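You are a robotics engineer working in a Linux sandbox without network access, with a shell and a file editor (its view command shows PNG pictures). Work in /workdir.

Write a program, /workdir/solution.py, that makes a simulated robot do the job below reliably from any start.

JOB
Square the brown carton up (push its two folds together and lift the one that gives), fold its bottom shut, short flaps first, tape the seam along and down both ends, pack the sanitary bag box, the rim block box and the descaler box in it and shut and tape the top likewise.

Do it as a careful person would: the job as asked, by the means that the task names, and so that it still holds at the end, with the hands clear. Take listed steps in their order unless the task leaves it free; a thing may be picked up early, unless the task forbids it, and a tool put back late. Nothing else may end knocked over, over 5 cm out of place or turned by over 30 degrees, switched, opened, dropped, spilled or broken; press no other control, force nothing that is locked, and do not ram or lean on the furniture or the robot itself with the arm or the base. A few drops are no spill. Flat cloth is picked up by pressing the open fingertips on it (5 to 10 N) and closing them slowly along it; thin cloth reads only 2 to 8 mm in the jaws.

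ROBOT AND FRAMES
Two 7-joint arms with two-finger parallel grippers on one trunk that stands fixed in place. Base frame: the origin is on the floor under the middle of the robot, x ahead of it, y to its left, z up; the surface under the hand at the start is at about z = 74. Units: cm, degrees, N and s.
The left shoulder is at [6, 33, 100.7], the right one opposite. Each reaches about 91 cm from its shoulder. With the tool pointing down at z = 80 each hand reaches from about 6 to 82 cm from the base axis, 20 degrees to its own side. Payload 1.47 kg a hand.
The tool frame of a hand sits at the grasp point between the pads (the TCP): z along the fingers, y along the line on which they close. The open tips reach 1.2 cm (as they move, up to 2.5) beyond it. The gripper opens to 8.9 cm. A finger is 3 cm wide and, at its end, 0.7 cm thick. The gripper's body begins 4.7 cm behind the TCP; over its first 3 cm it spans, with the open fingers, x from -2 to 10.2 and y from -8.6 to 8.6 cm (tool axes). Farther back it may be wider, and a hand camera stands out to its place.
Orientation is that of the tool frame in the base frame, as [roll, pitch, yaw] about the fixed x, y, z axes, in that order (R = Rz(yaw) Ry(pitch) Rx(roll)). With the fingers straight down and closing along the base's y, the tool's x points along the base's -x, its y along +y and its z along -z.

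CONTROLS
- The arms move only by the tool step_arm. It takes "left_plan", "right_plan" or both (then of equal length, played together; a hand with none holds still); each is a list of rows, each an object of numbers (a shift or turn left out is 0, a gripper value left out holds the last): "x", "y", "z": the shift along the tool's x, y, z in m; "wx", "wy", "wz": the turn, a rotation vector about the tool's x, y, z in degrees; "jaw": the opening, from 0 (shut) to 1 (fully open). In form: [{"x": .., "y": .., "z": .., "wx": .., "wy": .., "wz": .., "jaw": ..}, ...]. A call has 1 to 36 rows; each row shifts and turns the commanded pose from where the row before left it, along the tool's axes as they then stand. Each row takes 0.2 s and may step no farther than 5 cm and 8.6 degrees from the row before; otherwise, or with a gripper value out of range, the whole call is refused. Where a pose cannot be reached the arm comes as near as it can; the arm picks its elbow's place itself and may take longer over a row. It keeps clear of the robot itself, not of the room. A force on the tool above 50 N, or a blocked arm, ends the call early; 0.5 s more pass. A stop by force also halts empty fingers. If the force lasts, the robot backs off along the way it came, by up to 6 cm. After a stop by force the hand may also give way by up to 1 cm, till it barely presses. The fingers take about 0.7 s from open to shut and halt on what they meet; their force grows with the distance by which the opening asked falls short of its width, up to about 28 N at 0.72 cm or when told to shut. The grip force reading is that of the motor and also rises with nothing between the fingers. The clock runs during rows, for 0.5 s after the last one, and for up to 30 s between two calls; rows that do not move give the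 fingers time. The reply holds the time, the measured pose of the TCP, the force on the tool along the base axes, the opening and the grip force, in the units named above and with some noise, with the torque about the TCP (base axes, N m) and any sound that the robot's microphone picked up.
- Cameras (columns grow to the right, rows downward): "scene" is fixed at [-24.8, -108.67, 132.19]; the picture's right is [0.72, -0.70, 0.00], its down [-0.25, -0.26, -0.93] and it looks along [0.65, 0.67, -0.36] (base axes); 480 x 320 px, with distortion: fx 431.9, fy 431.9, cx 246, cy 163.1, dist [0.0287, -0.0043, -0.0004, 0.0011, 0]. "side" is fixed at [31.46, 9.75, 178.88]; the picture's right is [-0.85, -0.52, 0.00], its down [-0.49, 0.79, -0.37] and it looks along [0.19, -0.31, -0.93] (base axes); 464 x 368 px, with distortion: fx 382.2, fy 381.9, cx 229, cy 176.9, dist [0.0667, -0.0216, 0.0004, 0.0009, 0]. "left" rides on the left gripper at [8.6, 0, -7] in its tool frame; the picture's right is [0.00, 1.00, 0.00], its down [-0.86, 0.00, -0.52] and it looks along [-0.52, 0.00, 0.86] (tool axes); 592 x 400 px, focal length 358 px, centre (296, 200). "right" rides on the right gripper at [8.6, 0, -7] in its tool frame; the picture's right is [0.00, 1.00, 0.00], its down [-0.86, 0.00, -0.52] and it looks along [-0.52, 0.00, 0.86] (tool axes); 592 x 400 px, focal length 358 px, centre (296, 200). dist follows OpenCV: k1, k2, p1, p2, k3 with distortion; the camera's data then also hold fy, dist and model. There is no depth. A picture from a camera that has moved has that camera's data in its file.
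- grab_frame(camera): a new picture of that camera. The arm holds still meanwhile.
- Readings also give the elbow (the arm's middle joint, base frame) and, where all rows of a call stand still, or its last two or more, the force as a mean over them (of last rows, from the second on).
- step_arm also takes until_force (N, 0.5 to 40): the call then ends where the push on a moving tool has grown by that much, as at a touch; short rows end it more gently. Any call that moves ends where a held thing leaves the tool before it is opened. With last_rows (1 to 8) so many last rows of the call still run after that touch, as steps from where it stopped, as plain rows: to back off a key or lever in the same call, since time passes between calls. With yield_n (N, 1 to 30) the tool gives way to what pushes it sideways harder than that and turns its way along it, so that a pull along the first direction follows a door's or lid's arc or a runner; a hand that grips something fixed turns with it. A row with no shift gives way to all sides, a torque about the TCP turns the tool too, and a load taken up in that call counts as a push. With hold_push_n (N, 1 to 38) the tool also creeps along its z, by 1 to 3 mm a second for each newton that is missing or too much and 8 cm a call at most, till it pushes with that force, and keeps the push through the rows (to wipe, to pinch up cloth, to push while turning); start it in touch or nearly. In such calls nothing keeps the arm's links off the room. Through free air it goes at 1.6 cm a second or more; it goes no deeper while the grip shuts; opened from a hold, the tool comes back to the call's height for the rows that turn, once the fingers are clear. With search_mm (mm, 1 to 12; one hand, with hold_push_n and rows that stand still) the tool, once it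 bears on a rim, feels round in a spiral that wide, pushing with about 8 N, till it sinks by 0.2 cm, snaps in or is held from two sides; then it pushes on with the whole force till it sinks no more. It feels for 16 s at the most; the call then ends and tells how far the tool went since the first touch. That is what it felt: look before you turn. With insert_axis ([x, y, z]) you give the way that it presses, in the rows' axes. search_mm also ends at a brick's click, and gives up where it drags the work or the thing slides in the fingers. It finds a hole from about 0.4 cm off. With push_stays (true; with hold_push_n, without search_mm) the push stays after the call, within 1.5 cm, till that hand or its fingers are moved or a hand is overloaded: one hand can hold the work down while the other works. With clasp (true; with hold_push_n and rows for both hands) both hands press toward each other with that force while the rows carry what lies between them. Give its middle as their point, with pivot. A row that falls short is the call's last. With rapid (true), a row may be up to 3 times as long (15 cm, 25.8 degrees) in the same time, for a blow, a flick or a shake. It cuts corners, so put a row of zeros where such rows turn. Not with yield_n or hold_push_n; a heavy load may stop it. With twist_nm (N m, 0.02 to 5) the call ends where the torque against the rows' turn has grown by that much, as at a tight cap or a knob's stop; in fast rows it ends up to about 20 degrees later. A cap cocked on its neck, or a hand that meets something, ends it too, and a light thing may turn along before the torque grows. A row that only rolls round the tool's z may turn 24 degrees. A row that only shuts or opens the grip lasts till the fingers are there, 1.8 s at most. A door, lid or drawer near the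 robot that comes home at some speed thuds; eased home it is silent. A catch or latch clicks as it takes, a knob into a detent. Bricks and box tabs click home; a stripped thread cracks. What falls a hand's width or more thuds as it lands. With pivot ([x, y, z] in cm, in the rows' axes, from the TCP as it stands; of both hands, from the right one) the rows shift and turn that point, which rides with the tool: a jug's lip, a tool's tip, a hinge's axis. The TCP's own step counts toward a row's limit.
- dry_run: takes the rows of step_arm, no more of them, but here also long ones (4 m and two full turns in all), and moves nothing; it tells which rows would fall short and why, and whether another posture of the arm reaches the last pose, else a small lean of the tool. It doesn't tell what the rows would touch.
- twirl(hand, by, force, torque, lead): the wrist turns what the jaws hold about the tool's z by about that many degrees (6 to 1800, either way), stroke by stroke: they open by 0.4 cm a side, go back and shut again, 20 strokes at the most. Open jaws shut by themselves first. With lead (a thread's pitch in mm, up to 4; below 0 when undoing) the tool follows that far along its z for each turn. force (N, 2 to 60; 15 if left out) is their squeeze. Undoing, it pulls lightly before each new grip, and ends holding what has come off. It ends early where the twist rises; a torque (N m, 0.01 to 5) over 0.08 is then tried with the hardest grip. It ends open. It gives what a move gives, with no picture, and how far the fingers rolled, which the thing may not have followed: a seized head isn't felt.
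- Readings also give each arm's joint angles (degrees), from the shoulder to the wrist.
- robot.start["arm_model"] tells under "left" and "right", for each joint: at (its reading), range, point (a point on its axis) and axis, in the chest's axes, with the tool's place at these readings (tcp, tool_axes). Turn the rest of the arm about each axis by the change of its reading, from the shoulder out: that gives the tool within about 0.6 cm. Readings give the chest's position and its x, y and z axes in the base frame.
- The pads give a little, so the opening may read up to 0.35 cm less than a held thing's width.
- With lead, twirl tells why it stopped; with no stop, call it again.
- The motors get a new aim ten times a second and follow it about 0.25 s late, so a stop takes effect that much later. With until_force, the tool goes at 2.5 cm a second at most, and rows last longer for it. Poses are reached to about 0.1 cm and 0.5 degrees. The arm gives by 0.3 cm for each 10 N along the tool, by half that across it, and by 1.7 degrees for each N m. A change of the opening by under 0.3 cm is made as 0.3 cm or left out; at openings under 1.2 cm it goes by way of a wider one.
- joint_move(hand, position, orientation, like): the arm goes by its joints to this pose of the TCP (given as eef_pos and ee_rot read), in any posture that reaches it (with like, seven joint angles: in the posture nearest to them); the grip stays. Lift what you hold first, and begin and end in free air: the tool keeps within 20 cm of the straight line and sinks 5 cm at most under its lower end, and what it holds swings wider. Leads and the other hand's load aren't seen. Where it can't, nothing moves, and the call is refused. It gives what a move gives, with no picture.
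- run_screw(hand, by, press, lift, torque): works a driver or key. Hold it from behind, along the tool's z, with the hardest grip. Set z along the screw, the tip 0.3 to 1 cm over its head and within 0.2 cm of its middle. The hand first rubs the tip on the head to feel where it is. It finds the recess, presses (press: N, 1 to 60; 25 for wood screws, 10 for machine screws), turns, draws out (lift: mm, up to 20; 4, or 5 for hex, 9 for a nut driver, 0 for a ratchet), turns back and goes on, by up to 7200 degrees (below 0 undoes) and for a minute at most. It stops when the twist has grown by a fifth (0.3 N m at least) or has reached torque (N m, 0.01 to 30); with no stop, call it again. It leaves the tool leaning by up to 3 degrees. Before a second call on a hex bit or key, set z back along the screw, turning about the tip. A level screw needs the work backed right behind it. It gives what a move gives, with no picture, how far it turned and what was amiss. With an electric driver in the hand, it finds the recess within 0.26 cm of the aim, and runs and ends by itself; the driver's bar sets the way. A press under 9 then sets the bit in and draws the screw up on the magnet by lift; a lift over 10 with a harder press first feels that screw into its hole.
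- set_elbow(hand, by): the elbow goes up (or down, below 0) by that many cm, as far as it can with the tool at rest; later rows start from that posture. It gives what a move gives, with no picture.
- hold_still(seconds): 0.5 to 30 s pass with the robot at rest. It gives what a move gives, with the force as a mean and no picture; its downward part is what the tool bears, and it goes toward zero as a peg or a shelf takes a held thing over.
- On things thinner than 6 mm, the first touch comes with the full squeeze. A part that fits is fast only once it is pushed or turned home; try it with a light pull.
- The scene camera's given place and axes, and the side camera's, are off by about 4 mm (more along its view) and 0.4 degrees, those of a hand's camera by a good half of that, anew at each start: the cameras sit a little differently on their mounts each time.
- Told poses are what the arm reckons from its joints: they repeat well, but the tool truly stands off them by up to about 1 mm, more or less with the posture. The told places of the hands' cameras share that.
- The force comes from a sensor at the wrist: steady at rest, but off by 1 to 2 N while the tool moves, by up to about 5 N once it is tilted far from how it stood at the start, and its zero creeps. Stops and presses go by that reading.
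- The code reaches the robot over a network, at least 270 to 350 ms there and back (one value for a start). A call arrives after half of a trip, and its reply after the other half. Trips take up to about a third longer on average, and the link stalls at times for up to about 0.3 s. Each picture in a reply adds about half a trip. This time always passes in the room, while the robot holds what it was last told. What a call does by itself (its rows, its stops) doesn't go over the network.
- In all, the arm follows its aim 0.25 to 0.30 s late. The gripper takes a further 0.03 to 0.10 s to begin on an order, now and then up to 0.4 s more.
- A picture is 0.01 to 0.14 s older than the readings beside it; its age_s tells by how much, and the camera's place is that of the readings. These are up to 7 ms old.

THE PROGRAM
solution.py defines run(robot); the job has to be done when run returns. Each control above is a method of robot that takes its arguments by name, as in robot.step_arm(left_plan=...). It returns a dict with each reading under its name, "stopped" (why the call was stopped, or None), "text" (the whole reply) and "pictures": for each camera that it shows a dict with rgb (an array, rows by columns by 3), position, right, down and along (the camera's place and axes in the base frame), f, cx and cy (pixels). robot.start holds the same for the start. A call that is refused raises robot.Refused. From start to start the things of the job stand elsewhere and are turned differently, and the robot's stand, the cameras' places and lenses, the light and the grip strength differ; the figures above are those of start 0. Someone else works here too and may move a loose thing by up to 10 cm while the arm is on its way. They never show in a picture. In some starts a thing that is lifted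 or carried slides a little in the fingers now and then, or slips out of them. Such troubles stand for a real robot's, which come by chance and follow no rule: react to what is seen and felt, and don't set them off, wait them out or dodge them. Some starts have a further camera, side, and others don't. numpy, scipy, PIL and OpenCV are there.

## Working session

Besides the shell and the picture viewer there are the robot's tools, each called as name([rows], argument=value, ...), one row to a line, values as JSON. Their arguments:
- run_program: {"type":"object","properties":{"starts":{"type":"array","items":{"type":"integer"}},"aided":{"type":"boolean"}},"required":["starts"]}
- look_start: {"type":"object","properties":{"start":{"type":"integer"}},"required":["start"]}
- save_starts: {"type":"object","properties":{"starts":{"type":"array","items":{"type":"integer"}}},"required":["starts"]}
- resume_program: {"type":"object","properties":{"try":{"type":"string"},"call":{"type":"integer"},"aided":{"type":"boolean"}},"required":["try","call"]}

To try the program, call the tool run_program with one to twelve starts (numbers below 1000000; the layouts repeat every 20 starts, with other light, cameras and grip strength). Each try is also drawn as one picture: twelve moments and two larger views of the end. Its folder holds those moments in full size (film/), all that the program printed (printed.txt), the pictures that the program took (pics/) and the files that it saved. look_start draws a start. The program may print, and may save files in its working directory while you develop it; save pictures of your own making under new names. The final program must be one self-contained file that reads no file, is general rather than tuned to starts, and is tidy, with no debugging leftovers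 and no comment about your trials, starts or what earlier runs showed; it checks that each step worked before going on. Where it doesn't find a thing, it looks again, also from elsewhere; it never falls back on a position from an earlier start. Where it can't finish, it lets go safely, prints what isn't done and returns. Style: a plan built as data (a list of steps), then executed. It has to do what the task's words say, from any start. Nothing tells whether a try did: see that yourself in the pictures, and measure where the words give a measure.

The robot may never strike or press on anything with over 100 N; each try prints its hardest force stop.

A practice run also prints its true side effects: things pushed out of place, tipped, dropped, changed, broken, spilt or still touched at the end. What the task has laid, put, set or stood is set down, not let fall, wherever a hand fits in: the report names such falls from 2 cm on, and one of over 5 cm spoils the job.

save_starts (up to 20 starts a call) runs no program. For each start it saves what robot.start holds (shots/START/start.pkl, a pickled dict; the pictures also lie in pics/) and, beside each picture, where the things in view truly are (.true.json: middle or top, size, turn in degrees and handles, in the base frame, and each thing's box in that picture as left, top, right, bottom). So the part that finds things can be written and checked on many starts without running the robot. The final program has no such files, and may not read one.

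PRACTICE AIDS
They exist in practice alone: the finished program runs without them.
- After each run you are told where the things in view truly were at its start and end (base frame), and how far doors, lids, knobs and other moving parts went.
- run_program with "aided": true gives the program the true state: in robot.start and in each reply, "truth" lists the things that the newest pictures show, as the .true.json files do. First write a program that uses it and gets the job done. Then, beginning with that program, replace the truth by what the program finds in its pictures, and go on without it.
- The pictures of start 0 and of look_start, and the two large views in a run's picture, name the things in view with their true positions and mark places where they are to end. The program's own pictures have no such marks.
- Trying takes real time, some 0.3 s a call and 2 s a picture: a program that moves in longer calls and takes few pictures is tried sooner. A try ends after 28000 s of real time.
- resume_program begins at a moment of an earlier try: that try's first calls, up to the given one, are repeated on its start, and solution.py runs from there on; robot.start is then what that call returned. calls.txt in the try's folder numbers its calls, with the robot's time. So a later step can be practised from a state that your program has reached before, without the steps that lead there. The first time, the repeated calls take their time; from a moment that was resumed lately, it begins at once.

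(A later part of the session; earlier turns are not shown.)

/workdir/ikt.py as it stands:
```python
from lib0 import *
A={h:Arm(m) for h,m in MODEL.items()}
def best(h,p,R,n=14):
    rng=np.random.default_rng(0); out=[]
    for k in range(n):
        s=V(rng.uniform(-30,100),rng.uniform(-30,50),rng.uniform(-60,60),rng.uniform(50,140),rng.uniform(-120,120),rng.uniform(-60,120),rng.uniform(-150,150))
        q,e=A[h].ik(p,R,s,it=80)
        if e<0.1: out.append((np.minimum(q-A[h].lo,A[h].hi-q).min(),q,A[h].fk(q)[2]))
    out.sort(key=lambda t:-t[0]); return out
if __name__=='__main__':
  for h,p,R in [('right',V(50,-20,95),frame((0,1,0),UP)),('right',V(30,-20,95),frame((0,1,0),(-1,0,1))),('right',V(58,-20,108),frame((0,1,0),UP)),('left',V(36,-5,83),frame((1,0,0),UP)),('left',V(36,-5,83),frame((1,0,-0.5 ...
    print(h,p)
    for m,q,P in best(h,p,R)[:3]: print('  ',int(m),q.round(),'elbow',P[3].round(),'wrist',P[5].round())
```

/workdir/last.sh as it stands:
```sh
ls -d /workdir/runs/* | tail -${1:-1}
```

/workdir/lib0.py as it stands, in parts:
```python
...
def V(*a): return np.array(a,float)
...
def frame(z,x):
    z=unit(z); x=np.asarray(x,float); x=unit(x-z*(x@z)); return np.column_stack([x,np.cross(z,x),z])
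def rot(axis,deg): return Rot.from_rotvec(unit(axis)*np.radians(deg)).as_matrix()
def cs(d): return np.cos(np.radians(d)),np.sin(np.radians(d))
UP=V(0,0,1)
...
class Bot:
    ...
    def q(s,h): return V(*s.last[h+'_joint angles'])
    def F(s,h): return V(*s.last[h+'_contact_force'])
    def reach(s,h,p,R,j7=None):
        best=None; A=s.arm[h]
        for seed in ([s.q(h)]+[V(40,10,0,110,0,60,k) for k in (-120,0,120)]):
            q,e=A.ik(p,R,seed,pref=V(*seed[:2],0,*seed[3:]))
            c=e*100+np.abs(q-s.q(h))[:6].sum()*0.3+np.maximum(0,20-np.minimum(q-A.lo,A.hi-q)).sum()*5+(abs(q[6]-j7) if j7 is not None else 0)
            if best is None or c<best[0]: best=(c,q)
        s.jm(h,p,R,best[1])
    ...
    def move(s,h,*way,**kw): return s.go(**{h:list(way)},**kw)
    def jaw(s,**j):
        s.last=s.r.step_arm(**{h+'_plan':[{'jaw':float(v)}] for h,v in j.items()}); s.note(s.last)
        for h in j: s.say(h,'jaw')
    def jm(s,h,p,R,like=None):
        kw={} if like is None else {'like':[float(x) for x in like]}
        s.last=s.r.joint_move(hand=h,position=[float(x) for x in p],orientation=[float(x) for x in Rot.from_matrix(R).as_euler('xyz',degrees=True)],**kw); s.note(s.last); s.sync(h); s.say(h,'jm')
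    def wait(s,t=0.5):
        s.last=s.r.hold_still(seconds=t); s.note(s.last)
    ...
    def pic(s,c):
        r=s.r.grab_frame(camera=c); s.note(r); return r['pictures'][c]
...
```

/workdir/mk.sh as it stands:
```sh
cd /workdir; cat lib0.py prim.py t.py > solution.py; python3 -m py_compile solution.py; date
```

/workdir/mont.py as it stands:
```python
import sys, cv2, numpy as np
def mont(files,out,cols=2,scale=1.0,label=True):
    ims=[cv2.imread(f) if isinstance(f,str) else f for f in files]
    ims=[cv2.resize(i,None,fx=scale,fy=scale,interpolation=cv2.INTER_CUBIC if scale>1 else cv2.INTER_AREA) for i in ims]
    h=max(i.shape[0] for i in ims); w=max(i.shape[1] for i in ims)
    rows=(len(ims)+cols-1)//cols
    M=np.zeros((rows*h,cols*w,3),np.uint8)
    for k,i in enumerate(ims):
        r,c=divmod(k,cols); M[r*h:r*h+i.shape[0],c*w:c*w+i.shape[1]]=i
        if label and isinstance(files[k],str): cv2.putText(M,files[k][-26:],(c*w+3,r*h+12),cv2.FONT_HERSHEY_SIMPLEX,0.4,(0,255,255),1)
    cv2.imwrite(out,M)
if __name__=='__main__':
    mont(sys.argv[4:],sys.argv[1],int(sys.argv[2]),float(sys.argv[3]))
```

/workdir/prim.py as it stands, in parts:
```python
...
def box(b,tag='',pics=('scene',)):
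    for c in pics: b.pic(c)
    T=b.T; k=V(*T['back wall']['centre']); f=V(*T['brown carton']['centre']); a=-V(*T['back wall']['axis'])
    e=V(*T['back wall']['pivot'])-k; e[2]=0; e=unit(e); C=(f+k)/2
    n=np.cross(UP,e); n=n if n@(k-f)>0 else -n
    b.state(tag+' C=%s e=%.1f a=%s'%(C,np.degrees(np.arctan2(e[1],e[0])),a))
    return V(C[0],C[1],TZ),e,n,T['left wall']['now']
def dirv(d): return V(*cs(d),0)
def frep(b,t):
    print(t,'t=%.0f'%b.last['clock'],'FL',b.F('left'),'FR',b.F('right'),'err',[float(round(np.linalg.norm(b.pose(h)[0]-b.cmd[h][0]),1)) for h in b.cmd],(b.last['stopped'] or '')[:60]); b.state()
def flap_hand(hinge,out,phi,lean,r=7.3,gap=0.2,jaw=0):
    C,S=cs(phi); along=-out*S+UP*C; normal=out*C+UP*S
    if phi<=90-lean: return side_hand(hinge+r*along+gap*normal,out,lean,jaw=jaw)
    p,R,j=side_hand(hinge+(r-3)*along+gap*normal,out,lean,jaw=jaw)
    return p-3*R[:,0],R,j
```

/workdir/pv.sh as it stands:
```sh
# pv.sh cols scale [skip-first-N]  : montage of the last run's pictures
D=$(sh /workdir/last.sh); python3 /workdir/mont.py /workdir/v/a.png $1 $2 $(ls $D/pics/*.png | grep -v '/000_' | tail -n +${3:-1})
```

resume_program(try="019_start1", call=71, aided=true)

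```text
start 1: the program ran to its end; ended at 232 s after 14 calls; force stops 0; side effects: none; picture: runs/022_start1/film.png
truly, at the start (base frame, cm): brown carton middle [47.6, -11.6, 74.2], turned -108.0 degrees; sanitary bag box middle [58.8, 11.9, 75.4], turned 88.0 degrees; brown carton inside top [43.4, -10.2, 82.8], turned -108.0 degrees; rim block box middle [33.9, 16.1, 76.0], turned 83.0 degrees; descaler box middle [44.2, 9.6, 76.3], turned 77.0 degrees; brown carton left bottom flap middle [40.2, -5.4, 74.9], turned to 0.0 degrees (shut 90.0, open 0.0); brown carton back wall middle [42.4, -27.7, 75.2], turned to 178.0 degrees (shut 90.0, open 0.0); brown carton left wall middle [48.7, -8.2, 74.9], turned to 2.0 degrees (shut 90.0, open 0.0); brown carton back bottom flap middle [33.4, -24.8, 75.2], turned to 0.0 degrees (shut 90.0, open 0.0); brown carton back top flap middle [51.3, -30.6, 75.2], turned to 0.0 degrees (shut 90.0, open 0.0); brown carton front bottom flap middle [38.7, -8.7, 74.2], turned to 0.0 degrees (shut 90.0, open 0.0); brown carton left top flap middle [57.3, -11.0, 74.9], turned to 0.0 degrees (shut 90.0, open 0.0); brown carton front top flap middle [56.6, -14.5, 74.2], turned to 0.0 degrees (shut 90.0, open 0.0); red tape gun middle [50.7, -53.5, 76.9], turned -4.0 degrees
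truly, at the end (base frame, cm): brown carton middle [36.9, -16.8, 87.6], turned -110.0 degrees; sanitary bag box middle [58.8, 11.9, 75.4], turned 88.0 degrees; brown carton inside top [45.0, -19.8, 92.1], turned -110.0 degrees; rim block box middle [33.9, 16.1, 76.0], turned 83.0 degrees; descaler box middle [44.2, 9.6, 76.3], turned 77.0 degrees; brown carton left bottom flap middle [47.5, -12.6, 92.0], turned to 94.8 degrees (shut 90.0, open 0.0); brown carton right bottom flap middle [42.3, -27.5, 91.9], turned to 95.6 degrees (shut 90.0, open 0.0); brown carton left wall middle [49.2, -8.6, 87.6], turned to 87.9 degrees (shut 90.0, open 0.0); brown carton right wall middle [40.7, -31.5, 87.6], turned to 87.9 degrees (shut 90.0, open 0.0); brown carton back bottom flap middle [53.0, -23.3, 97.0], turned to 0.0 degrees (shut 90.0, open 0.0); brown carton front bottom flap middle [36.9, -16.8, 97.0], turned to 0.1 degrees (shut 90.0, open 0.0); brown carton back wall middle [53.0, -23.3, 87.6], turned to 92.1 degrees (shut 90.0, open 0.0); brown carton right top flap middle [40.7, -31.5, 78.7], turned to -0.1 degrees (shut 90.0, open 0.0); brown carton left top flap middle [49.2, -8.5, 78.7], turned to -1.3 degrees (shut 90.0, open 0.0); brown carton back top flap middle [52.9, -23.3, 78.3], turned to 0.8 degrees (shut 90.0, open 0.0); brown carton front top flap middle [37.0, -16.8, 78.3], turned to 1.2 degrees (shut 90.0, open 0.0)
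truly, parts that move: brown carton left bottom flap turns from 90 (shut) to 0 (open) degrees: 0 at the start, 0 to 155 on the way, 94.8 at the end; brown carton back wall turns from 90 (shut) to 0 (open) degrees: 178 at the start, 91.4 to 178 on the way, 92.1 at the end; brown carton left wall turns from 90 (shut) to 0 (open) degrees: 2 at the start, 2 to 88.6 on the way, 87.9 at the end; brown carton back bottom flap turns from 90 (shut) to 0 (open) degrees: 0 at the start, 0 to 0 on the way, 0 at the end; brown carton back top flap turns from 90 (shut) to 0 (open) degrees: 0 at the start, 0 to 1 on the way, 0.8 at the end; brown carton front bottom flap turns from 90 (shut) to 0 (open) degrees: 0 at the start, 0 to 0.1 on the way, 0.1 at the end; brown carton left top flap turns from 90 (shut) to 0 (open) degrees: 0 at the start, -1.3 to 0 on the way, -1.3 at the end; brown carton front top flap turns from 90 (shut) to 0 (open) degrees: 0 at the start, 0 to 1.7 on the way, 1.2 at the end
   #  C=[ 45.   -20.05  87.6 ] e=-111.6 a=[-0. -0. -1.] [36.9, -16.8, 87.6] -110.0 90 wall [88.6, 88.6] b:68,69,0,0 t:-1,0,1,1
hold t=156 3.8 3.9 125.2 127.7
hold t=167 3.4 3.5 125.5 127.9
hold t=188 3.4 3.6 125.6 127.9
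rel t=191 0.4 0.1 76.0 77.5
rel t=195 0.4 0.3 76.0 77.5
hold t=199 2.8 4.3 154.9 156.0
hold t=203 2.9 3.9 154.9 156.2
hold t=214 2.8 3.8 155.0 156.2
hold t=225 2.8 3.6 155.0 156.2
rel t=228 0.7 0.1 94.8 95.6
rel t=232 0.5 0.1 94.8 95.6
```

```bash
cd /workdir
cat > t.py <<'EOF'
def run(robot):
    b=Bot(robot); b.quiet=True
    C,e,n,th=box(b); e=dirv(-110)
    def go(ws,**kw): b.go(left=[x[0] for x in ws],right=[x[1] for x in ws],**kw)
    b.go(**{h:(b.cmd[h][0]+UP*12,b.cmd[h][1]) for h in b.cmd})
    def pinch(ya,z,jaw=None):
        e=dirv(ya); n=np.cross(UP,e)
        return (C-8.67*n-7*e+UP*z,frame(-UP,-e),jaw),(C+8.67*n+7*e+UP*z,frame(-UP,e),jaw)
    go([pinch(-110,34,0.5),pinch(-110,25.8,0.5)]); b.jaw(left=0,right=0); frep(b,'pinch')
    go([pinch(-110,26.6)]+[pinch(a,26.6) for a in np.linspace(-110,-160,11)]); go([pinch(-160,25.75)],step=0.5); frep(b,'turned')
    b.jaw(left=0.4,right=0.4); go([pinch(-160,33)]); 
    C,e,n,th=box(b); e=dirv(-160); n=np.cross(UP,e)
    def H(phi,gap=0.2,lean=15,r=7.3): return [flap_hand(C+s*8.67*n+UP*18.7+(5.5*e if s<0 else -5.5*e),s*n,phi,lean if s>0 else min(15,max(0,(90-phi)/2)),r,gap) for s in (-1,1)]
    go([H(0,3,r=15),H(0,3),H(0,0.5)]); b.wait(0.5); frep(b,'pre')
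    last=0
    for phi in (30,60,80,92):
        go([H(p) for p in np.linspace(last,phi,5)[1:]]); b.wait(0.5); frep(b,str(phi)); last=phi
        if b.T['front bottom flap']['now']<phi-15: return
    p,R=b.cmd['left']; b.move('left',(p+2.9*n-0.3*UP,R),(p+2.9*n+3*e-0.3*UP,R),step=1); frep(b,'slid')
    p,R=b.cmd['right']; b.move('right',(p+8*UP+5*n,R)); frep(b,'off')
    b.pic('right'); b.pic('scene')
EOF
sh mk.sh
```

```text
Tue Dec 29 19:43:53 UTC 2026
```

resume_program(try="022_start1", call=85, aided=true)

```text
start 1: the program ran to its end; ended at 267 s after 23 calls; force stops 0; side effects: stock carton front bottom is still touched; picture: runs/023_start1/film.png
truly, at the start (base frame, cm): brown carton middle [47.6, -11.6, 74.2], turned -108.0 degrees; sanitary bag box middle [58.8, 11.9, 75.4], turned 88.0 degrees; brown carton inside top [43.4, -10.2, 82.8], turned -108.0 degrees; rim block box middle [33.9, 16.1, 76.0], turned 83.0 degrees; descaler box middle [44.2, 9.6, 76.3], turned 77.0 degrees; brown carton left bottom flap middle [40.2, -5.4, 74.9], turned to 0.0 degrees (shut 90.0, open 0.0); brown carton back wall middle [42.4, -27.7, 75.2], turned to 178.0 degrees (shut 90.0, open 0.0); brown carton left wall middle [48.7, -8.2, 74.9], turned to 2.0 degrees (shut 90.0, open 0.0); brown carton back bottom flap middle [33.4, -24.8, 75.2], turned to 0.0 degrees (shut 90.0, open 0.0); brown carton back top flap middle [51.3, -30.6, 75.2], turned to 0.0 degrees (shut 90.0, open 0.0); brown carton front bottom flap middle [38.7, -8.7, 74.2], turned to 0.0 degrees (shut 90.0, open 0.0); brown carton left top flap middle [57.3, -11.0, 74.9], turned to 0.0 degrees (shut 90.0, open 0.0); brown carton front top flap middle [56.6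, -14.5, 74.2], turned to 0.0 degrees (shut 90.0, open 0.0); red tape gun middle [50.7, -53.5, 76.9], turned -4.0 degrees
truly, at the end (base frame, cm): brown carton middle [42.0, -12.2, 87.6], turned -157.0 degrees; sanitary bag box middle [58.8, 11.9, 75.4], turned 88.0 degrees; brown carton inside top [45.4, -20.2, 92.1], turned -157.0 degrees; rim block box middle [33.9, 16.1, 76.0], turned 83.0 degrees; descaler box middle [44.2, 9.6, 76.3], turned 77.0 degrees; brown carton right bottom flap middle [38.0, -23.6, 91.9], turned to 95.5 degrees (shut 90.0, open 0.0); brown carton front bottom flap middle [43.7, -16.2, 92.7], turned to 89.6 degrees (shut 90.0, open 0.0); brown carton back bottom flap middle [47.0, -25.5, 95.7], turned to 46.7 degrees (shut 90.0, open 0.0); brown carton right wall middle [33.9, -25.1, 87.6], turned to 87.8 degrees (shut 90.0, open 0.0); brown carton left bottom flap middle [52.3, -17.1, 92.0], turned to 94.7 degrees (shut 90.0, open 0.0); brown carton back wall middle [48.3, -28.4, 87.6], turned to 92.2 degrees (shut 90.0, open 0.0); brown carton right top flap middle [33.9, -25.1, 78.7], turned to -0.1 degrees (shut 90.0, open 0.0); brown carton left wall middle [56.4, -15.5, 87.6], turned to 87.8 degrees (shut 90.0, open 0.0); brown carton front top flap middle [42.0, -12.2, 78.3], turned to -0.5 degrees (shut 90.0, open 0.0); brown carton back top flap middle [48.2, -28.3, 78.3], turned to 2.3 degrees (shut 90.0, open 0.0); brown carton left top flap middle [56.5, -15.5, 78.7], turned to -1.3 degrees (shut 90.0, open 0.0)
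truly, parts that move: brown carton left bottom flap turns from 90 (shut) to 0 (open) degrees: 0 at the start, 0 to 155 on the way, 94.7 at the end; brown carton back wall turns from 90 (shut) to 0 (open) degrees: 178 at the start, 91.4 to 178 on the way, 92.2 at the end; brown carton left wall turns from 90 (shut) to 0 (open) degrees: 2 at the start, 2 to 88.6 on the way, 87.8 at the end; brown carton back bottom flap turns from 90 (shut) to 0 (open) degrees: 0 at the start, -0.1 to 83.9 on the way, 46.7 at the end; brown carton back top flap turns from 90 (shut) to 0 (open) degrees: 0 at the start, 0 to 2.3 on the way, 2.3 at the end; brown carton front bottom flap turns from 90 (shut) to 0 (open) degrees: 0 at the start, -0.2 to 89.6 on the way, 89.6 at the end; brown carton left top flap turns from 90 (shut) to 0 (open) degrees: 0 at the start, -1.3 to 0 on the way, -1.3 at the end; brown carton front top flap turns from 90 (shut) to 0 (open) degrees: 0 at the start, -0.5 to 1.7 on the way, -0.5 at the end
   #  C=[ 44.95 -20.05  87.6 ] e=-111.4 a=[-0. -0. -1.] [36.9, -16.8, 87.6] -110.0 90 wall [87.9, 87.9] b:94,95,0,0 t:-1,0,1,0
pinch t=237 FL [-0.2  0.2 -0.2] FR [ 0.5  0.1 -0.1] err [0.1, 0.1] 
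   #  [36.9, -16.8, 87.6] -110.0 90 wall [87.7, 87.7] b:94,95,0,0 t:-1,0,1,0
turned t=242 FL [-1.6  0.6  0.9] FR [ 1.2 -0.2  1.2] err [0.1, 0.2] 
   #  [42.4, -11.8, 87.6] -160.0 90 wall [87.7, 87.7] b:94,95,0,0 t:-1,0,1,0
   #  C=[ 45.   -20.05  87.6 ] e=-161.0 a=[-0. -0. -1.] [42.4, -11.8, 87.6] -160.0 90 wall [87.7, 87.7] b:94,95,0,0 t:-1,0,1,0
pre t=251 FL [ 0.3  0.2 -0.3] FR [ 0.  -0.4 -0.1] err [0.1, 0.1] 
   #  [42.4, -11.8, 87.6] -160.0 90 wall [87.7, 87.7] b:94,95,0,0 t:-1,0,1,0
30 t=254 FL [-3.7  4.   2.1] FR [ 3.2 -4.   2.7] err [0.2, 0.5] 
   #  [41.9, -11.9, 87.6] -157.0 90 wall [87.7, 87.7] b:94,95,26,24 t:-1,0,1,0
60 t=257 FL [-0.1  2.3  4. ] FR [ 0.5 -2.   4.3] err [0.5, 0.4] 
   #  [42.0, -12.1, 87.6] -157.0 90 wall [87.7, 87.7] b:94,95,55,55 t:-1,0,0,1
80 t=260 FL [0.5 0.2 4.2] FR [ 0.  -0.7  4.3] err [0.5, 0.4] 
   #  [41.9, -12.0, 87.6] -157.0 90 wall [87.7, 87.7] b:94,95,75,74 t:-1,0,1,0
92 t=263 FL [1.1 0.3 3.6] FR [-2.5 -0.3  6.6] err [0.4, 0.5] 
   #  [42.0, -12.0, 87.6] -157.0 90 wall [87.8, 87.8] b:94,95,87,83 t:-1,0,0,1
slid t=265 FL [-0.6  2.2  3.7] FR [-1.1 -2.2  6. ] err [0.0, 0.5] 
   #  [42.0, -12.2, 87.6] -157.0 90 wall [87.8, 87.8] b:94,95,89,83 t:-1,0,0,2
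off t=266 FL [-0.1  1.6  3.4] FR [ 0.2 -0.1  0. ] err [0.0, 0.1] 
   #  [42.0, -12.2, 87.6] -157.0 90 wall [87.8, 87.8] b:94,95,89,46 t:-1,0,0,2
```

```bash
cd /workdir && sh pv.sh 2 1 3; ls runs/023_start1/pics; tail -8 runs/023_start1/calls.txt
```

```text
120_scene.json
120_scene.png
129_scene.json
129_scene.png
143_right.json
143_right.png
144_scene.json
144_scene.png
101 259.1 s step_arm
102 260.4 s hold_still
103 262.0 s step_arm
104 263.3 s hold_still
105 264.8 s step_arm
106 266.2 s step_arm
107 266.6 s grab_frame
108 267.0 s grab_frame
```

View /workdir/v/a.png

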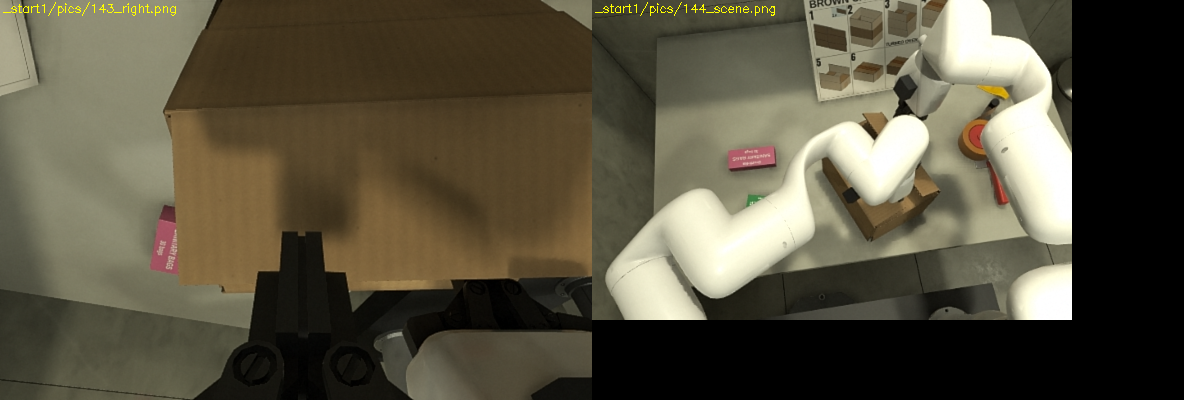

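```bash
cd /workdir && cat >> prim.py <<'EOF'
class Gun:
    def __init__(s,g,yaw,pitch=20):
        u=dirv(yaw); v=np.cross(UP,u); G0=np.column_stack([u,v,UP])
        s.R=rot(v,-pitch)@frame(-UP,-u); s.p=g-5.0*u-1.8*v+0.5*UP
        s.pg=G0.T@(s.p-g); s.Rg=G0.T@s.R
    def hold(s,roller,t,tilt):
        """gun upright (tilt 0) or its handle tilted toward t; roller centre at 'roller'"""
        w=np.cross(UP,t); C,S=cs(tilt); U=-C*UP-S*t
        G=np.column_stack([U,np.cross(w,U),w]); return (roller+G@(s.pg-V(14.15,-5.05,0)),G@s.Rg)
EOF
cat > t.py <<'EOF'
def run(robot):
    b=Bot(robot); b.quiet=True
    C,e,n,th=box(b); e=dirv(b.T['brown carton']['yaw']); n=np.cross(UP,e)
    p,R=b.cmd['right']; b.move('right',(p-1.3*UP,R),step=0.5); frep(b,'press')
    R=frame(-UP,-n); top=C+UP*18.9
    p,_=b.cmd['left']
    b.move('left',(p+0.2*UP,R),(top+8.5*e+UP*2.8,R),(top+9.5*e+UP*2.8,R),(top+9.5*e+UP*1.7,R),step=1); frep(b,'slid')
    p,R=b.cmd['right']; b.move('right',(p+8*UP+5*n,R)); frep(b,'off')
    G=Gun(V(50.7,-53.5,76.9),-4)
    b.reach('right',G.p-12*G.R[:,2],G.R); b.go(right=(G.p-12*G.R[:,2],G.R,0.5))
    b.go(right=(G.p,G.R),step=2); b.jaw(right=0); b.go(right=(G.p+25*UP,G.R),step=3); frep(b,'gun')
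    b.go(right=G.hold(C-16*e+8*n+UP*22,e,0)); frep(b,'up'); print(b.q('right'))
    b.go(right=[G.hold(C-16*e+UP*20,e,0),G.hold(C-15*e+UP*13.5,e,0)]); b.wait(); frep(b,'ready'); print(b.q('right'))
    b.pic('right'); b.pic('scene'); print(b.T['red tape gun'])
EOF
sh mk.sh
```

```text
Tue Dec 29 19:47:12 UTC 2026
```

resume_program(try="023_start1", call=104, aided=true)

```text
start 1: the program ran to its end; ended at 287 s after 14 calls; force stops 0; side effects: stock carton back bottom is still touched; stock carton front bottom is still touched; stock gun is still touched; picture: runs/024_start1/film.png
truly, at the start (base frame, cm): brown carton middle [47.6, -11.6, 74.2], turned -108.0 degrees; sanitary bag box middle [58.8, 11.9, 75.4], turned 88.0 degrees; brown carton inside top [43.4, -10.2, 82.8], turned -108.0 degrees; rim block box middle [33.9, 16.1, 76.0], turned 83.0 degrees; descaler box middle [44.2, 9.6, 76.3], turned 77.0 degrees; brown carton left bottom flap middle [40.2, -5.4, 74.9], turned to 0.0 degrees (shut 90.0, open 0.0); brown carton back wall middle [42.4, -27.7, 75.2], turned to 178.0 degrees (shut 90.0, open 0.0); brown carton left wall middle [48.7, -8.2, 74.9], turned to 2.0 degrees (shut 90.0, open 0.0); brown carton back bottom flap middle [33.4, -24.8, 75.2], turned to 0.0 degrees (shut 90.0, open 0.0); brown carton back top flap middle [51.3, -30.6, 75.2], turned to 0.0 degrees (shut 90.0, open 0.0); brown carton front bottom flap middle [38.7, -8.7, 74.2], turned to 0.0 degrees (shut 90.0, open 0.0); brown carton left top flap middle [57.3, -11.0, 74.9], turned to 0.0 degrees (shut 90.0, open 0.0); brown carton front top flap middle [56.6, -14.5, 74.2], turned to 0.0 degrees (shut 90.0, open 0.0); red tape gun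 middle [50.7, -53.5, 76.9], turned -4.0 degrees
truly, at the end (base frame, cm): brown carton middle [42.1, -12.3, 87.6], turned -157.0 degrees; sanitary bag box middle [58.8, 11.9, 75.4], turned 88.0 degrees; rim block box middle [33.9, 16.1, 76.0], turned 83.0 degrees; descaler box middle [44.2, 9.6, 76.3], turned 77.0 degrees; brown carton right bottom flap middle [38.0, -23.6, 91.9], turned to 95.6 degrees (shut 90.0, open 0.0); red tape gun middle [59.0, -38.7, 105.0], turned -21.0 degrees; brown carton right wall middle [34.0, -25.2, 87.6], turned to 88.1 degrees (shut 90.0, open 0.0); brown carton back bottom flap middle [46.7, -24.6, 92.7], turned to 90.4 degrees (shut 90.0, open 0.0); brown carton front bottom flap middle [43.8, -16.3, 92.7], turned to 90.4 degrees (shut 90.0, open 0.0); brown carton back wall middle [48.3, -28.5, 87.6], turned to 91.9 degrees (shut 90.0, open 0.0); brown carton right top flap middle [34.0, -25.2, 78.6], turned to -0.1 degrees (shut 90.0, open 0.0); brown carton left bottom flap middle [52.4, -17.2, 92.0], turned to 94.7 degrees (shut 90.0, open 0.0); brown carton back top flap middle [48.3, -28.3, 78.3], turned to 3.2 degrees (shut 90.0, open 0.0); brown carton front top flap middle [42.0, -12.2, 78.3], turned to -1.5 degrees (shut 90.0, open 0.0); brown carton left wall middle [56.4, -15.7, 87.6], turned to 88.1 degrees (shut 90.0, open 0.0); brown carton left top flap middle [56.5, -15.6, 78.7], turned to -1.2 degrees (shut 90.0, open 0.0)
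truly, parts that move: brown carton left bottom flap turns from 90 (shut) to 0 (open) degrees: 0 at the start, 0 to 94.8 on the way, 94.7 at the end; brown carton back wall turns from 90 (shut) to 0 (open) degrees: 178 at the start, 91.9 to 178 on the way, 91.9 at the end; brown carton left wall turns from 90 (shut) to 0 (open) degrees: 2 at the start, 2 to 88.1 on the way, 88.1 at the end; brown carton back bottom flap turns from 90 (shut) to 0 (open) degrees: 0 at the start, -0.1 to 90.5 on the way, 90.4 at the end; brown carton back top flap turns from 90 (shut) to 0 (open) degrees: 0 at the start, 0 to 3.2 on the way, 3.2 at the end; brown carton front bottom flap turns from 90 (shut) to 0 (open) degrees: 0 at the start, -0.2 to 90.4 on the way, 90.4 at the end; brown carton left top flap turns from 90 (shut) to 0 (open) degrees: 0 at the start, -1.3 to 0 on the way, -1.2 at the end; brown carton front top flap turns from 90 (shut) to 0 (open) degrees: 0 at the start, -1.5 to 1.2 on the way, -1.5 at the end
   #  C=[ 45.1 -20.1  87.6] e=-157.5 a=[-0. -0. -1.] [42.0, -12.0, 87.6] -157.0 90 wall [87.8, 87.8] b:94,95,87,83 t:-1,0,0,1
press t=265 FL [ 1.3 -0.4  3.2] FR [-7.7 -1.6 19.8] err [0.0, 0.8] 
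   #  [42.0, -12.1, 87.6] -157.0 90 wall [87.9, 87.9] b:94,95,87,90 t:-1,0,0,1
slid t=268 FL [ 0.2  3.  12.2] FR [-5.6 -4.  19.1] err [0.6, 0.8] 
   #  [42.1, -12.3, 87.6] -157.0 90 wall [88.1, 88.1] b:94,95,90,90 t:-1,0,-1,2
off t=269 FL [ 1.   1.6 11.5] FR [ 0.   0.  -0.1] err [0.6, 0.0] 
   #  [42.1, -12.3, 87.6] -157.0 90 wall [88.1, 88.1] b:94,95,90,90 t:-1,0,-1,3
gun t=279 FL [ 0.6  1.2 11.4] FR [ 0.1 -0.5 -4.1] err [0.6, 0.1] 
   #  [42.1, -12.3, 87.6] -157.0 90 wall [88.1, 88.1] b:94,95,90,90 t:-1,0,-1,3
up t=283 FL [ 0.3  0.9 11.7] FR [ 0.2  0.1 -3.9] err [0.6, 0.0] 
   #  [42.1, -12.3, 87.6] -157.0 90 wall [88.1, 88.1] b:94,95,90,90 t:-1,0,-1,3
[-147.9  -35.8  103.4   73.5   46.4  117.3  175.3]
ready t=286 FL [ 0.3  1.4 12. ] FR [ 0.3 -0.1 -4. ] err [0.6, 0.0] 
   #  [42.1, -12.3, 87.6] -157.0 90 wall [88.1, 88.1] b:94,95,90,90 t:-1,0,-1,3
[-147.8  -35.8  103.3   73.5   46.4  117.2  175.2]
{'name': 'red tape gun', 'centre': [59.0, -38.7, 105.0], 'size': [30.7, 12.5, 5.8], 'yaw': -21.0, 'tilt': 42, 'foot_top_z': [91.7, 118.3], 'handles': [[51.3, -37.6, 110.6]]}
```

```bash
cd /workdir && cat > k1.py <<'EOF'
exec(open('lib0.py').read()); exec(open('prim.py').read())
from ikt import best,A
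G=Gun(V(50.7,-53.5,76.9),-4)
C=V(45.2,-20.3,74); e=dirv(-157)
for name,(p,R) in [('pick',(G.p,G.R)),('start',G.hold(C-13.6*e+13.5*UP,e,0)),('top',G.hold(C-13.6*e+20*UP,e,0)),('end',G.hold(C+13.6*e+20*UP,e,50)),('end2',G.hold(C+13.6*e+14*UP,e,50))]:
    print(name,p,R[:,2])
    for m,q,P in best('right',p,R,24)[:4]: print('  ',int(m),q.round(),'elbow',P[3].round(),'wrist',P[5].round())
EOF
python3 k1.py; tail -14 runs/024_start1/calls.txt
```

```text
pick [ 45.59 -54.95  77.4 ] [ 0.34 -0.02 -0.94]
   57 [  -8.   31.  -40.  124. -112.  -34.  -96.] elbow [ 24. -39. 124.] wrist [ 36. -62. 100.]
   39 [-11.  14. -14. 142.  61.  12. 101.] elbow [ 18. -36. 128.] wrist [ 36. -47. 100.]
   35 [-51.  14.  24. 145.  36.   5. 120.] elbow [ 15. -41. 128.] wrist [ 34. -48.  99.]
   29 [ 109.  -16. -142.  147.    4.    2.  145.] elbow [ 13. -43. 128.] wrist [ 32. -50.  98.]
start [ 60.91 -14.18 106.65] [-0.37  0.86 -0.34]
   63 [ -19.   40.   25.   69.   49.  101. -111.] elbow [ 28. -38. 120.] wrist [ 63. -37. 118.]
   62 [ -17.   40.   21.   69.   51.  102. -112.] elbow [ 28. -38. 120.] wrist [ 63. -37. 118.]
   61 [ -13.   39.   15.   69.   54.  104. -113.] elbow [ 28. -37. 120.] wrist [ 63. -37. 118.]
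   60 [ -10.   39.   10.   68.   57.  105. -114.] elbow [ 28. -36. 120.] wrist [ 63. -37. 118.]
top [ 60.91 -14.18 113.15] [-0.37  0.86 -0.34]
   64 [ -25.   42.   38.   61.   43.  102. -101.] elbow [ 28. -40. 120.] wrist [ 63. -38. 123.]
   63 [ -17.   39.   22.   60.   53.  106. -104.] elbow [ 28. -37. 120.] wrist [ 63. -38. 123.]
   63 [ -15.   39.   19.   60.   54.  107. -105.] elbow [ 28. -37. 120.] wrist [ 63. -38. 123.]
   63 [ -14.   39.   17.   60.   56.  108. -105.] elbow [ 28. -37. 120.] wrist [ 63. -38. 123.]
end [ 21.3  -30.99 108.8 ] [-0.13  0.97 -0.22]
   29 [  25.  -76.  -62.  151.   18.   98. -143.] elbow [-17. -49. 110.] wrist [ 17. -56. 114.]
   29 [  28.  -83.  -64.  152.   14.   96. -137.] elbow [-17. -51. 106.] wrist [ 17. -56. 114.]
   27 [  22.  -71.  -61.  151.   21.  100. -148.] elbow [-17. -47. 113.] wrist [ 17. -56. 115.]
   24 [  20.  -68.  -60.  151.   22.  101. -150.] elbow [-17. -46. 114.] wrist [ 17. -56. 115.]
end2 [ 21.3  -30.99 102.8 ] [-0.13  0.97 -0.22]
   25 [  25.  -79.  -73.  156.    7.   95. -146.] elbow [-18. -50. 108.] wrist [ 17. -56. 109.]
   25 [  28.  -89.  -75.  156.    2.   94. -137.] elbow [-17. -51. 103.] wrist [ 17. -56. 108.]
   23 [  23.  -72.  -71.  155.   11.   96. -152.] elbow [-17. -48. 111.] wrist [ 17. -56. 109.]
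   22 [  29.  -94.  -76.  156.   -1.   94. -133.] elbow [-17. -52. 100.] wrist [ 17. -56. 107.]
105 263.6 s grab_frame
106 265.3 s step_arm
107 267.9 s step_arm
108 269.4 s step_arm
109 271.9 s joint_move
110 273.0 s step_arm
111 275.1 s step_arm
112 276.5 s step_arm
113 279.2 s step_arm
114 283.1 s step_arm
115 284.2 s step_arm
116 285.5 s hold_still
117 285.8 s grab_frame
118 286.3 s grab_frame
```

```bash
cd /workdir && cat > t.py <<'EOF'
def run(robot):
    b=Bot(robot); b.quiet=True
    C=V(45.2,-20.4,74); e=dirv(-157); n=np.cross(UP,e)
    G=Gun(V(50.7,-53.5,76.9),-4)
    b.go(right=(b.cmd['right'][0]+V(8,0,12),b.cmd['right'][1]))
    b.jm('right',*G.hold(C-16*e+14*n+UP*22,e,0),like=V(-17,40,21,69,51,102,-112)); frep(b,'up'); print(b.q('right'))
    b.go(right=[G.hold(C-16*e+UP*20,e,0),G.hold(C-15*e+UP*13.5,e,0)]); b.wait(); frep(b,'ready'); print(b.q('right'))
    b.pic('right'); b.pic('scene'); print(b.T['red tape gun'])
    F0=b.F('right')
    def rep(s): 
        d=b.F('right')-F0; print(s,'F e/n/z %.1f %.1f %.1f'%(d@e,d@n,d[2]),b.T['brown carton']['centre'],b.T['front bottom flap']['now'],b.last['stopped'] and b.last['stopped'][:20],[k for k in b.T if 'tape' in k and 'gun' not in k],[l for l in b.last['text'].split('\n') if 'ound' in l or 'hear' in l])
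    b.go(right=G.hold(C-12*e+UP*13.5,e,0),until_force=2,step=0.5); rep('touch')
    s0=(b.cmd['right'][0]-G.hold(C+UP*13.5,e,0)[0])@e; print('s0',s0)
    b.go(right=G.hold(C+(s0+0.5)*e+UP*13.5,e,0)); b.wait(1); rep('press'); b.pic('right')
    b.go(right=G.hold(C+(s0+0.5)*e+UP*16,e,0),step=0.7); rep('up')
    b.go(right=G.hold(C+(s0+0.5)*e+UP*18.7,e,0),step=0.7); rep('up'); b.pic('right')
    K=C+(s0+1.2)*e+UP*18.9
    b.go(right=[G.hold(K+0.7*(-cs(a)[0]*e+cs(a)[1]*UP),e,0) for a in (0,30,60,90)]); rep('corner')
    for k in (3,6,9):
        b.go(right=G.hold(K+0.7*UP+k*e,e,0),step=0.7); rep('top')
    b.pic('right'); b.pic('scene')
EOF
sh mk.sh
```

```text
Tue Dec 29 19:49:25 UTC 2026
```

resume_program(try="024_start1", call=113, aided=true)

```text
start 1: the program crashed; ended at 281 s after 2 calls; force stops 0; side effects: stock carton back bottom is still touched; stock carton front bottom is still touched; stock gun is still touched; picture: runs/025_start1/film.png
truly, at the start (base frame, cm): brown carton middle [47.6, -11.6, 74.2], turned -108.0 degrees; sanitary bag box middle [58.8, 11.9, 75.4], turned 88.0 degrees; brown carton inside top [43.4, -10.2, 82.8], turned -108.0 degrees; rim block box middle [33.9, 16.1, 76.0], turned 83.0 degrees; descaler box middle [44.2, 9.6, 76.3], turned 77.0 degrees; brown carton left bottom flap middle [40.2, -5.4, 74.9], turned to 0.0 degrees (shut 90.0, open 0.0); brown carton back wall middle [42.4, -27.7, 75.2], turned to 178.0 degrees (shut 90.0, open 0.0); brown carton left wall middle [48.7, -8.2, 74.9], turned to 2.0 degrees (shut 90.0, open 0.0); brown carton back bottom flap middle [33.4, -24.8, 75.2], turned to 0.0 degrees (shut 90.0, open 0.0); brown carton back top flap middle [51.3, -30.6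, 75.2], turned to 0.0 degrees (shut 90.0, open 0.0); brown carton front bottom flap middle [38.7, -8.7, 74.2], turned to 0.0 degrees (shut 90.0, open 0.0); brown carton left top flap middle [57.3, -11.0, 74.9], turned to 0.0 degrees (shut 90.0, open 0.0); brown carton front top flap middle [56.6, -14.5, 74.2], turned to 0.0 degrees (shut 90.0, open 0.0); red tape gun middle [50.7, -53.5, 76.9], turned -4.0 degrees
truly, at the end (base frame, cm): brown carton middle [42.1, -12.3, 87.6], turned -157.0 degrees; sanitary bag box middle [58.8, 11.9, 75.4], turned 88.0 degrees; brown carton inside top [45.5, -20.3, 92.1], turned -157.0 degrees; rim block box middle [33.9, 16.1, 76.0], turned 83.0 degrees; descaler box middle [44.2, 9.6, 76.3], turned 77.0 degrees; brown carton right bottom flap middle [38.0, -23.6, 91.9], turned to 95.6 degrees (shut 90.0, open 0.0); red tape gun middle [58.5, -53.4, 113.6], turned -4.0 degrees; brown carton right wall middle [34.0, -25.2, 87.6], turned to 88.1 degrees (shut 90.0, open 0.0); brown carton back bottom flap middle [46.7, -24.5, 92.7], turned to 90.4 degrees (shut 90.0, open 0.0); brown carton front bottom flap middle [43.8, -16.3, 92.7], turned to 90.4 degrees (shut 90.0, open 0.0); brown carton back wall middle [48.3, -28.5, 87.6], turned to 91.9 degrees (shut 90.0, open 0.0); brown carton right top flap middle [34.0, -25.2, 78.6], turned to -0.1 degrees (shut 90.0, open 0.0); brown carton left bottom flap middle [52.4, -17.2, 92.0], turned to 94.7 degrees (shut 90.0, open 0.0); brown carton front top flap middle [42.0, -12.2, 78.3], turned to -1.5 degrees (shut 90.0, open 0.0); brown carton left wall middle [56.4, -15.7, 87.6], turned to 88.1 degrees (shut 90.0, open 0.0); brown carton left top flap middle [56.5, -15.6, 78.7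], turned to -1.3 degrees (shut 90.0, open 0.0)
truly, parts that move: brown carton left bottom flap turns from 90 (shut) to 0 (open) degrees: 0 at the start, 0 to 94.7 on the way, 94.7 at the end; brown carton back wall turns from 90 (shut) to 0 (open) degrees: 178 at the start, 91.9 to 178 on the way, 91.9 at the end; brown carton left wall turns from 90 (shut) to 0 (open) degrees: 2 at the start, 2 to 88.1 on the way, 88.1 at the end; brown carton back bottom flap turns from 90 (shut) to 0 (open) degrees: 0 at the start, 0 to 90.5 on the way, 90.4 at the end; brown carton back top flap turns from 90 (shut) to 0 (open) degrees: 0 at the start, 0 to 0 on the way, 0 at the end; brown carton front bottom flap turns from 90 (shut) to 0 (open) degrees: 0 at the start, 0 to 90.4 on the way, 90.4 at the end; brown carton left top flap turns from 90 (shut) to 0 (open) degrees: 0 at the start, -1.3 to 0 on the way, -1.3 at the end; brown carton front top flap turns from 90 (shut) to 0 (open) degrees: 0 at the start, -1.5 to 0.7 on the way, -1.5 at the end
Traceback (most recent call last):
  File "solution.py", line 183, in run
    b.jm('right',*G.hold(C-16*e+14*n+UP*22,e,0),like=V(-17,40,21,69,51,102,-112)); frep(b,'up'); print(b.q('right'))
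    ~~~~^^^^^^^^^^^^^^^^^^^^^^^^^^^^^^^^^^^^^^^^^^^^^^^^^^^^^^^^^^^^^^^^^^^^^^^^^
  File "solution.py", line 85, in jm
    s.last=s.r.joint_move(hand=h,position=[float(x) for x in p],orientation=[float(x) for x in Rot.from_matrix(R).as_euler('xyz',degrees=True)],**kw); s.note(s.last); s.sync(h); s.say(h,'jm')
           ~~~~~~~~~~~~~~^^^^^^^^^^^^^^^^^^^^^^^^^^^^^^^^^^^^^^^^^^^^^^^^^^^^^^^^^^^^^^^^^^^^^^^^^^^^^^^^^^^^^^^^^^^^^^^^^^^^^^^^^^^^^^^^^^^^^^^^^^^^
Refused: it found no way there; nothing moved
```

```bash
cd /workdir && sed -i 's/s.R=rot(v,-pitch)@frame(-UP,-u)/s.R=rot(v,-pitch)@frame(-UP,u)/' prim.py && python3 k1.py | grep -A2 -E 'pick|start|end2' && python3 - <<'EOF'
s=open('t.py').read()
a=s.index("    b.go(right=(b.cmd['right'][0]+V(8,0,12)"); z=s.index("    b.go(right=[G.hold(C-16*e+UP*20")
s=s[:a]+"""    b.reach('right',G.p-14*G.R[:,2],G.R,-40); b.go(right=(G.p-12*G.R[:,2],G.R,0.5))
    b.go(right=(G.p,G.R),step=2); b.jaw(right=0); b.go(right=(G.p+25*UP+V(5,0,0),G.R),step=3); frep(b,'gun'); print(b.q('right'))
    b.go(right=G.hold(C-16*e+12*n+UP*22,e,0)); frep(b,'up'); print(b.q('right'))
"""+s[z:]
s=s.replace("b.pic('right')","b.pic('scene')").replace("b.pic('scene'); b.pic('scene')","b.pic('scene'); b.pic('side')")
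open('t.py','w').write(s)
EOF
sh mk.sh
```

```text
pick [ 45.59 -54.95  77.4 ] [ 0.34 -0.02 -0.94]
   56 [  -6.   31.  -43.  124. -110.  -35.   83.] elbow [ 24. -38. 124.] wrist [ 36. -62. 100.]
   52 [   5.   38.  -55.  125. -101.  -43.   77.] elbow [ 27. -36. 122.] wrist [ 35. -62. 100.]
--
start [ 60.91 -14.18 106.65] [-0.37  0.86 -0.34]
   72 [-27.  43.  38.  70.  41.  97.  72.] elbow [ 28. -40. 119.] wrist [ 63. -38. 117.]
   72 [-23.  42.  32.  69.  45.  99.  70.] elbow [ 28. -39. 120.] wrist [ 63. -37. 118.]
--
end2 [ 21.3  -30.99 102.8 ] [-0.13  0.97 -0.22]
   31 [-64. -22.   9. 150.  34. 125. -28.] elbow [  4. -27. 130.] wrist [ 21. -54. 115.]
   30 [-46. -23.  -8. 150.  33. 121. -23.] elbow [  1. -29. 130.] wrist [ 21. -54. 115.]
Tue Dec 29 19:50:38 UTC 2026
```

resume_program(try="024_start1", call=108, aided=true)

```text
start 1: the program ran to its end; ended at 308 s after 23 calls; force stops 0; side effects: stock carton back bottom is still touched; stock carton front bottom is still touched; stock gun is still touched; picture: runs/026_start1/film.png
truly, at the start (base frame, cm): brown carton middle [47.6, -11.6, 74.2], turned -108.0 degrees; sanitary bag box middle [58.8, 11.9, 75.4], turned 88.0 degrees; brown carton inside top [43.4, -10.2, 82.8], turned -108.0 degrees; rim block box middle [33.9, 16.1, 76.0], turned 83.0 degrees; descaler box middle [44.2, 9.6, 76.3], turned 77.0 degrees; brown carton left bottom flap middle [40.2, -5.4, 74.9], turned to 0.0 degrees (shut 90.0, open 0.0); brown carton back wall middle [42.4, -27.7, 75.2], turned to 178.0 degrees (shut 90.0, open 0.0); brown carton left wall middle [48.7, -8.2, 74.9], turned to 2.0 degrees (shut 90.0, open 0.0); brown carton back bottom flap middle [33.4, -24.8, 75.2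], turned to 0.0 degrees (shut 90.0, open 0.0); brown carton back top flap middle [51.3, -30.6, 75.2], turned to 0.0 degrees (shut 90.0, open 0.0); brown carton front bottom flap middle [38.7, -8.7, 74.2], turned to 0.0 degrees (shut 90.0, open 0.0); brown carton left top flap middle [57.3, -11.0, 74.9], turned to 0.0 degrees (shut 90.0, open 0.0); brown carton front top flap middle [56.6, -14.5, 74.2], turned to 0.0 degrees (shut 90.0, open 0.0); red tape gun middle [50.7, -53.5, 76.9], turned -4.0 degrees
truly, at the end (base frame, cm): brown carton middle [32.8, -11.5, 87.6], turned -116.0 degrees; sanitary bag box middle [58.8, 11.9, 75.4], turned 88.0 degrees; brown carton inside top [40.6, -15.4, 92.1], turned -116.0 degrees; rim block box middle [33.9, 16.1, 76.0], turned 83.0 degrees; descaler box middle [44.2, 9.6, 76.3], turned 77.0 degrees; brown carton right bottom flap middle [37.1, -22.8, 91.9], turned to 95.5 degrees (shut 90.0, open 0.0); red tape gun middle [48.6, -18.7, 108.3], turned 126.0 degrees; brown carton right wall middle [35.1, -26.6, 87.6], turned to 87.7 degrees (shut 90.0, open 0.0); brown carton back bottom flap middle [44.2, -17.9, 92.8], turned to 88.9 degrees (shut 90.0, open 0.0); brown carton front bottom flap middle [36.7, -13.4, 92.8], turned to 88.9 degrees (shut 90.0, open 0.0); brown carton back wall middle [48.1, -19.8, 87.6], turned to 92.3 degrees (shut 90.0, open 0.0); brown carton left bottom flap middle [43.8, -8.5, 92.0], turned to 94.7 degrees (shut 90.0, open 0.0); brown carton front top flap middle [32.7, -11.5, 78.3], turned to -0.7 degrees (shut 90.0, open 0.0); brown carton left wall middle [45.8, -4.7, 87.6], turned to 87.7 degrees (shut 90.0, open 0.0); brown carton left top flap middle [45.9, -4.6, 78.7], turned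 to -1.2 degrees (shut 90.0, open 0.0)
truly, parts that move: brown carton left bottom flap turns from 90 (shut) to 0 (open) degrees: 0 at the start, 0 to 94.7 on the way, 94.7 at the end; brown carton back wall turns from 90 (shut) to 0 (open) degrees: 178 at the start, 91.9 to 178 on the way, 92.3 at the end; brown carton left wall turns from 90 (shut) to 0 (open) degrees: 2 at the start, 2 to 88.1 on the way, 87.7 at the end; brown carton back bottom flap turns from 90 (shut) to 0 (open) degrees: 0 at the start, 0 to 90.5 on the way, 88.9 at the end; brown carton back top flap turns from 90 (shut) to 0 (open) degrees: 0 at the start, 0 to 0 on the way, 0 at the end; brown carton front bottom flap turns from 90 (shut) to 0 (open) degrees: 0 at the start, 0 to 90.4 on the way, 88.9 at the end; brown carton left top flap turns from 90 (shut) to 0 (open) degrees: 0 at the start, -1.3 to 0 on the way, -1.2 at the end; brown carton front top flap turns from 90 (shut) to 0 (open) degrees: 0 at the start, -1.6 to 0.7 on the way, -0.7 at the end
gun t=280 FL [ 0.6  1.3 11.6] FR [ 0.3 -0.1 -4. ] err [0.0, 0.1] 
   #  [42.1, -12.3, 87.6] -157.0 90 wall [88.1, 88.1] b:94,95,90,90 t:-1,0,-1,?
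[ -4.9  -9.9 -22.7 123.3   5.   48.1 -26.6]
up t=283 FL [ 0.4  1.5 12.2] FR [ 0.2  0.1 -3.8] err [0.0, 0.0] 
   #  [42.1, -12.3, 87.6] -157.0 90 wall [88.1, 88.1] b:94,95,90,90 t:-1,0,-1,?
[-14.6  50.1 -10.7  24.1  37.4 129.6  31.9]
ready t=286 FL [ 0.5  1.2 11.9] FR [ 0.4 -0.1 -4.1] err [0.0, 0.0] 
   #  [42.1, -12.3, 87.6] -157.0 90 wall [88.1, 88.1] b:94,95,90,90 t:-1,0,-1,?
[-14.6  52.1  -7.6  21.4  39.5 130.9  38.9]
{'name': 'red tape gun', 'centre': [63.9, -34.6, 106.0], 'size': [30.7, 12.5, 5.8], 'yaw': -25.0, 'tilt': 58, 'foot_top_z': [90.6, 121.5], 'handles': [[57.9, -33.5, 113.3]]}
touch F e/n/z -0.3 -0.6 0.0 [41.7, -12.2, 87.6] 88.8 stopped in row 25 (r [] []
s0 -9.013199570734795
press F e/n/z -0.6 -0.4 0.2 [32.8, -11.5, 87.6] 88.2 None [] []
up F e/n/z -0.5 -0.1 -0.1 [32.8, -11.5, 87.6] 88.2 None [] []
up F e/n/z -0.7 -0.4 0.0 [32.8, -11.5, 87.6] 88.2 None [] []
corner F e/n/z -0.6 -0.3 0.1 [32.8, -11.5, 87.6] 88.2 None [] []
top F e/n/z -1.1 -0.3 3.5 [32.8, -11.5, 87.6] 88.3 None [] []
top F e/n/z -1.6 -0.5 7.2 [32.8, -11.5, 87.6] 88.3 None [] []
top F e/n/z -1.5 -0.3 7.4 [32.8, -11.5, 87.6] 88.9 None [] []
```

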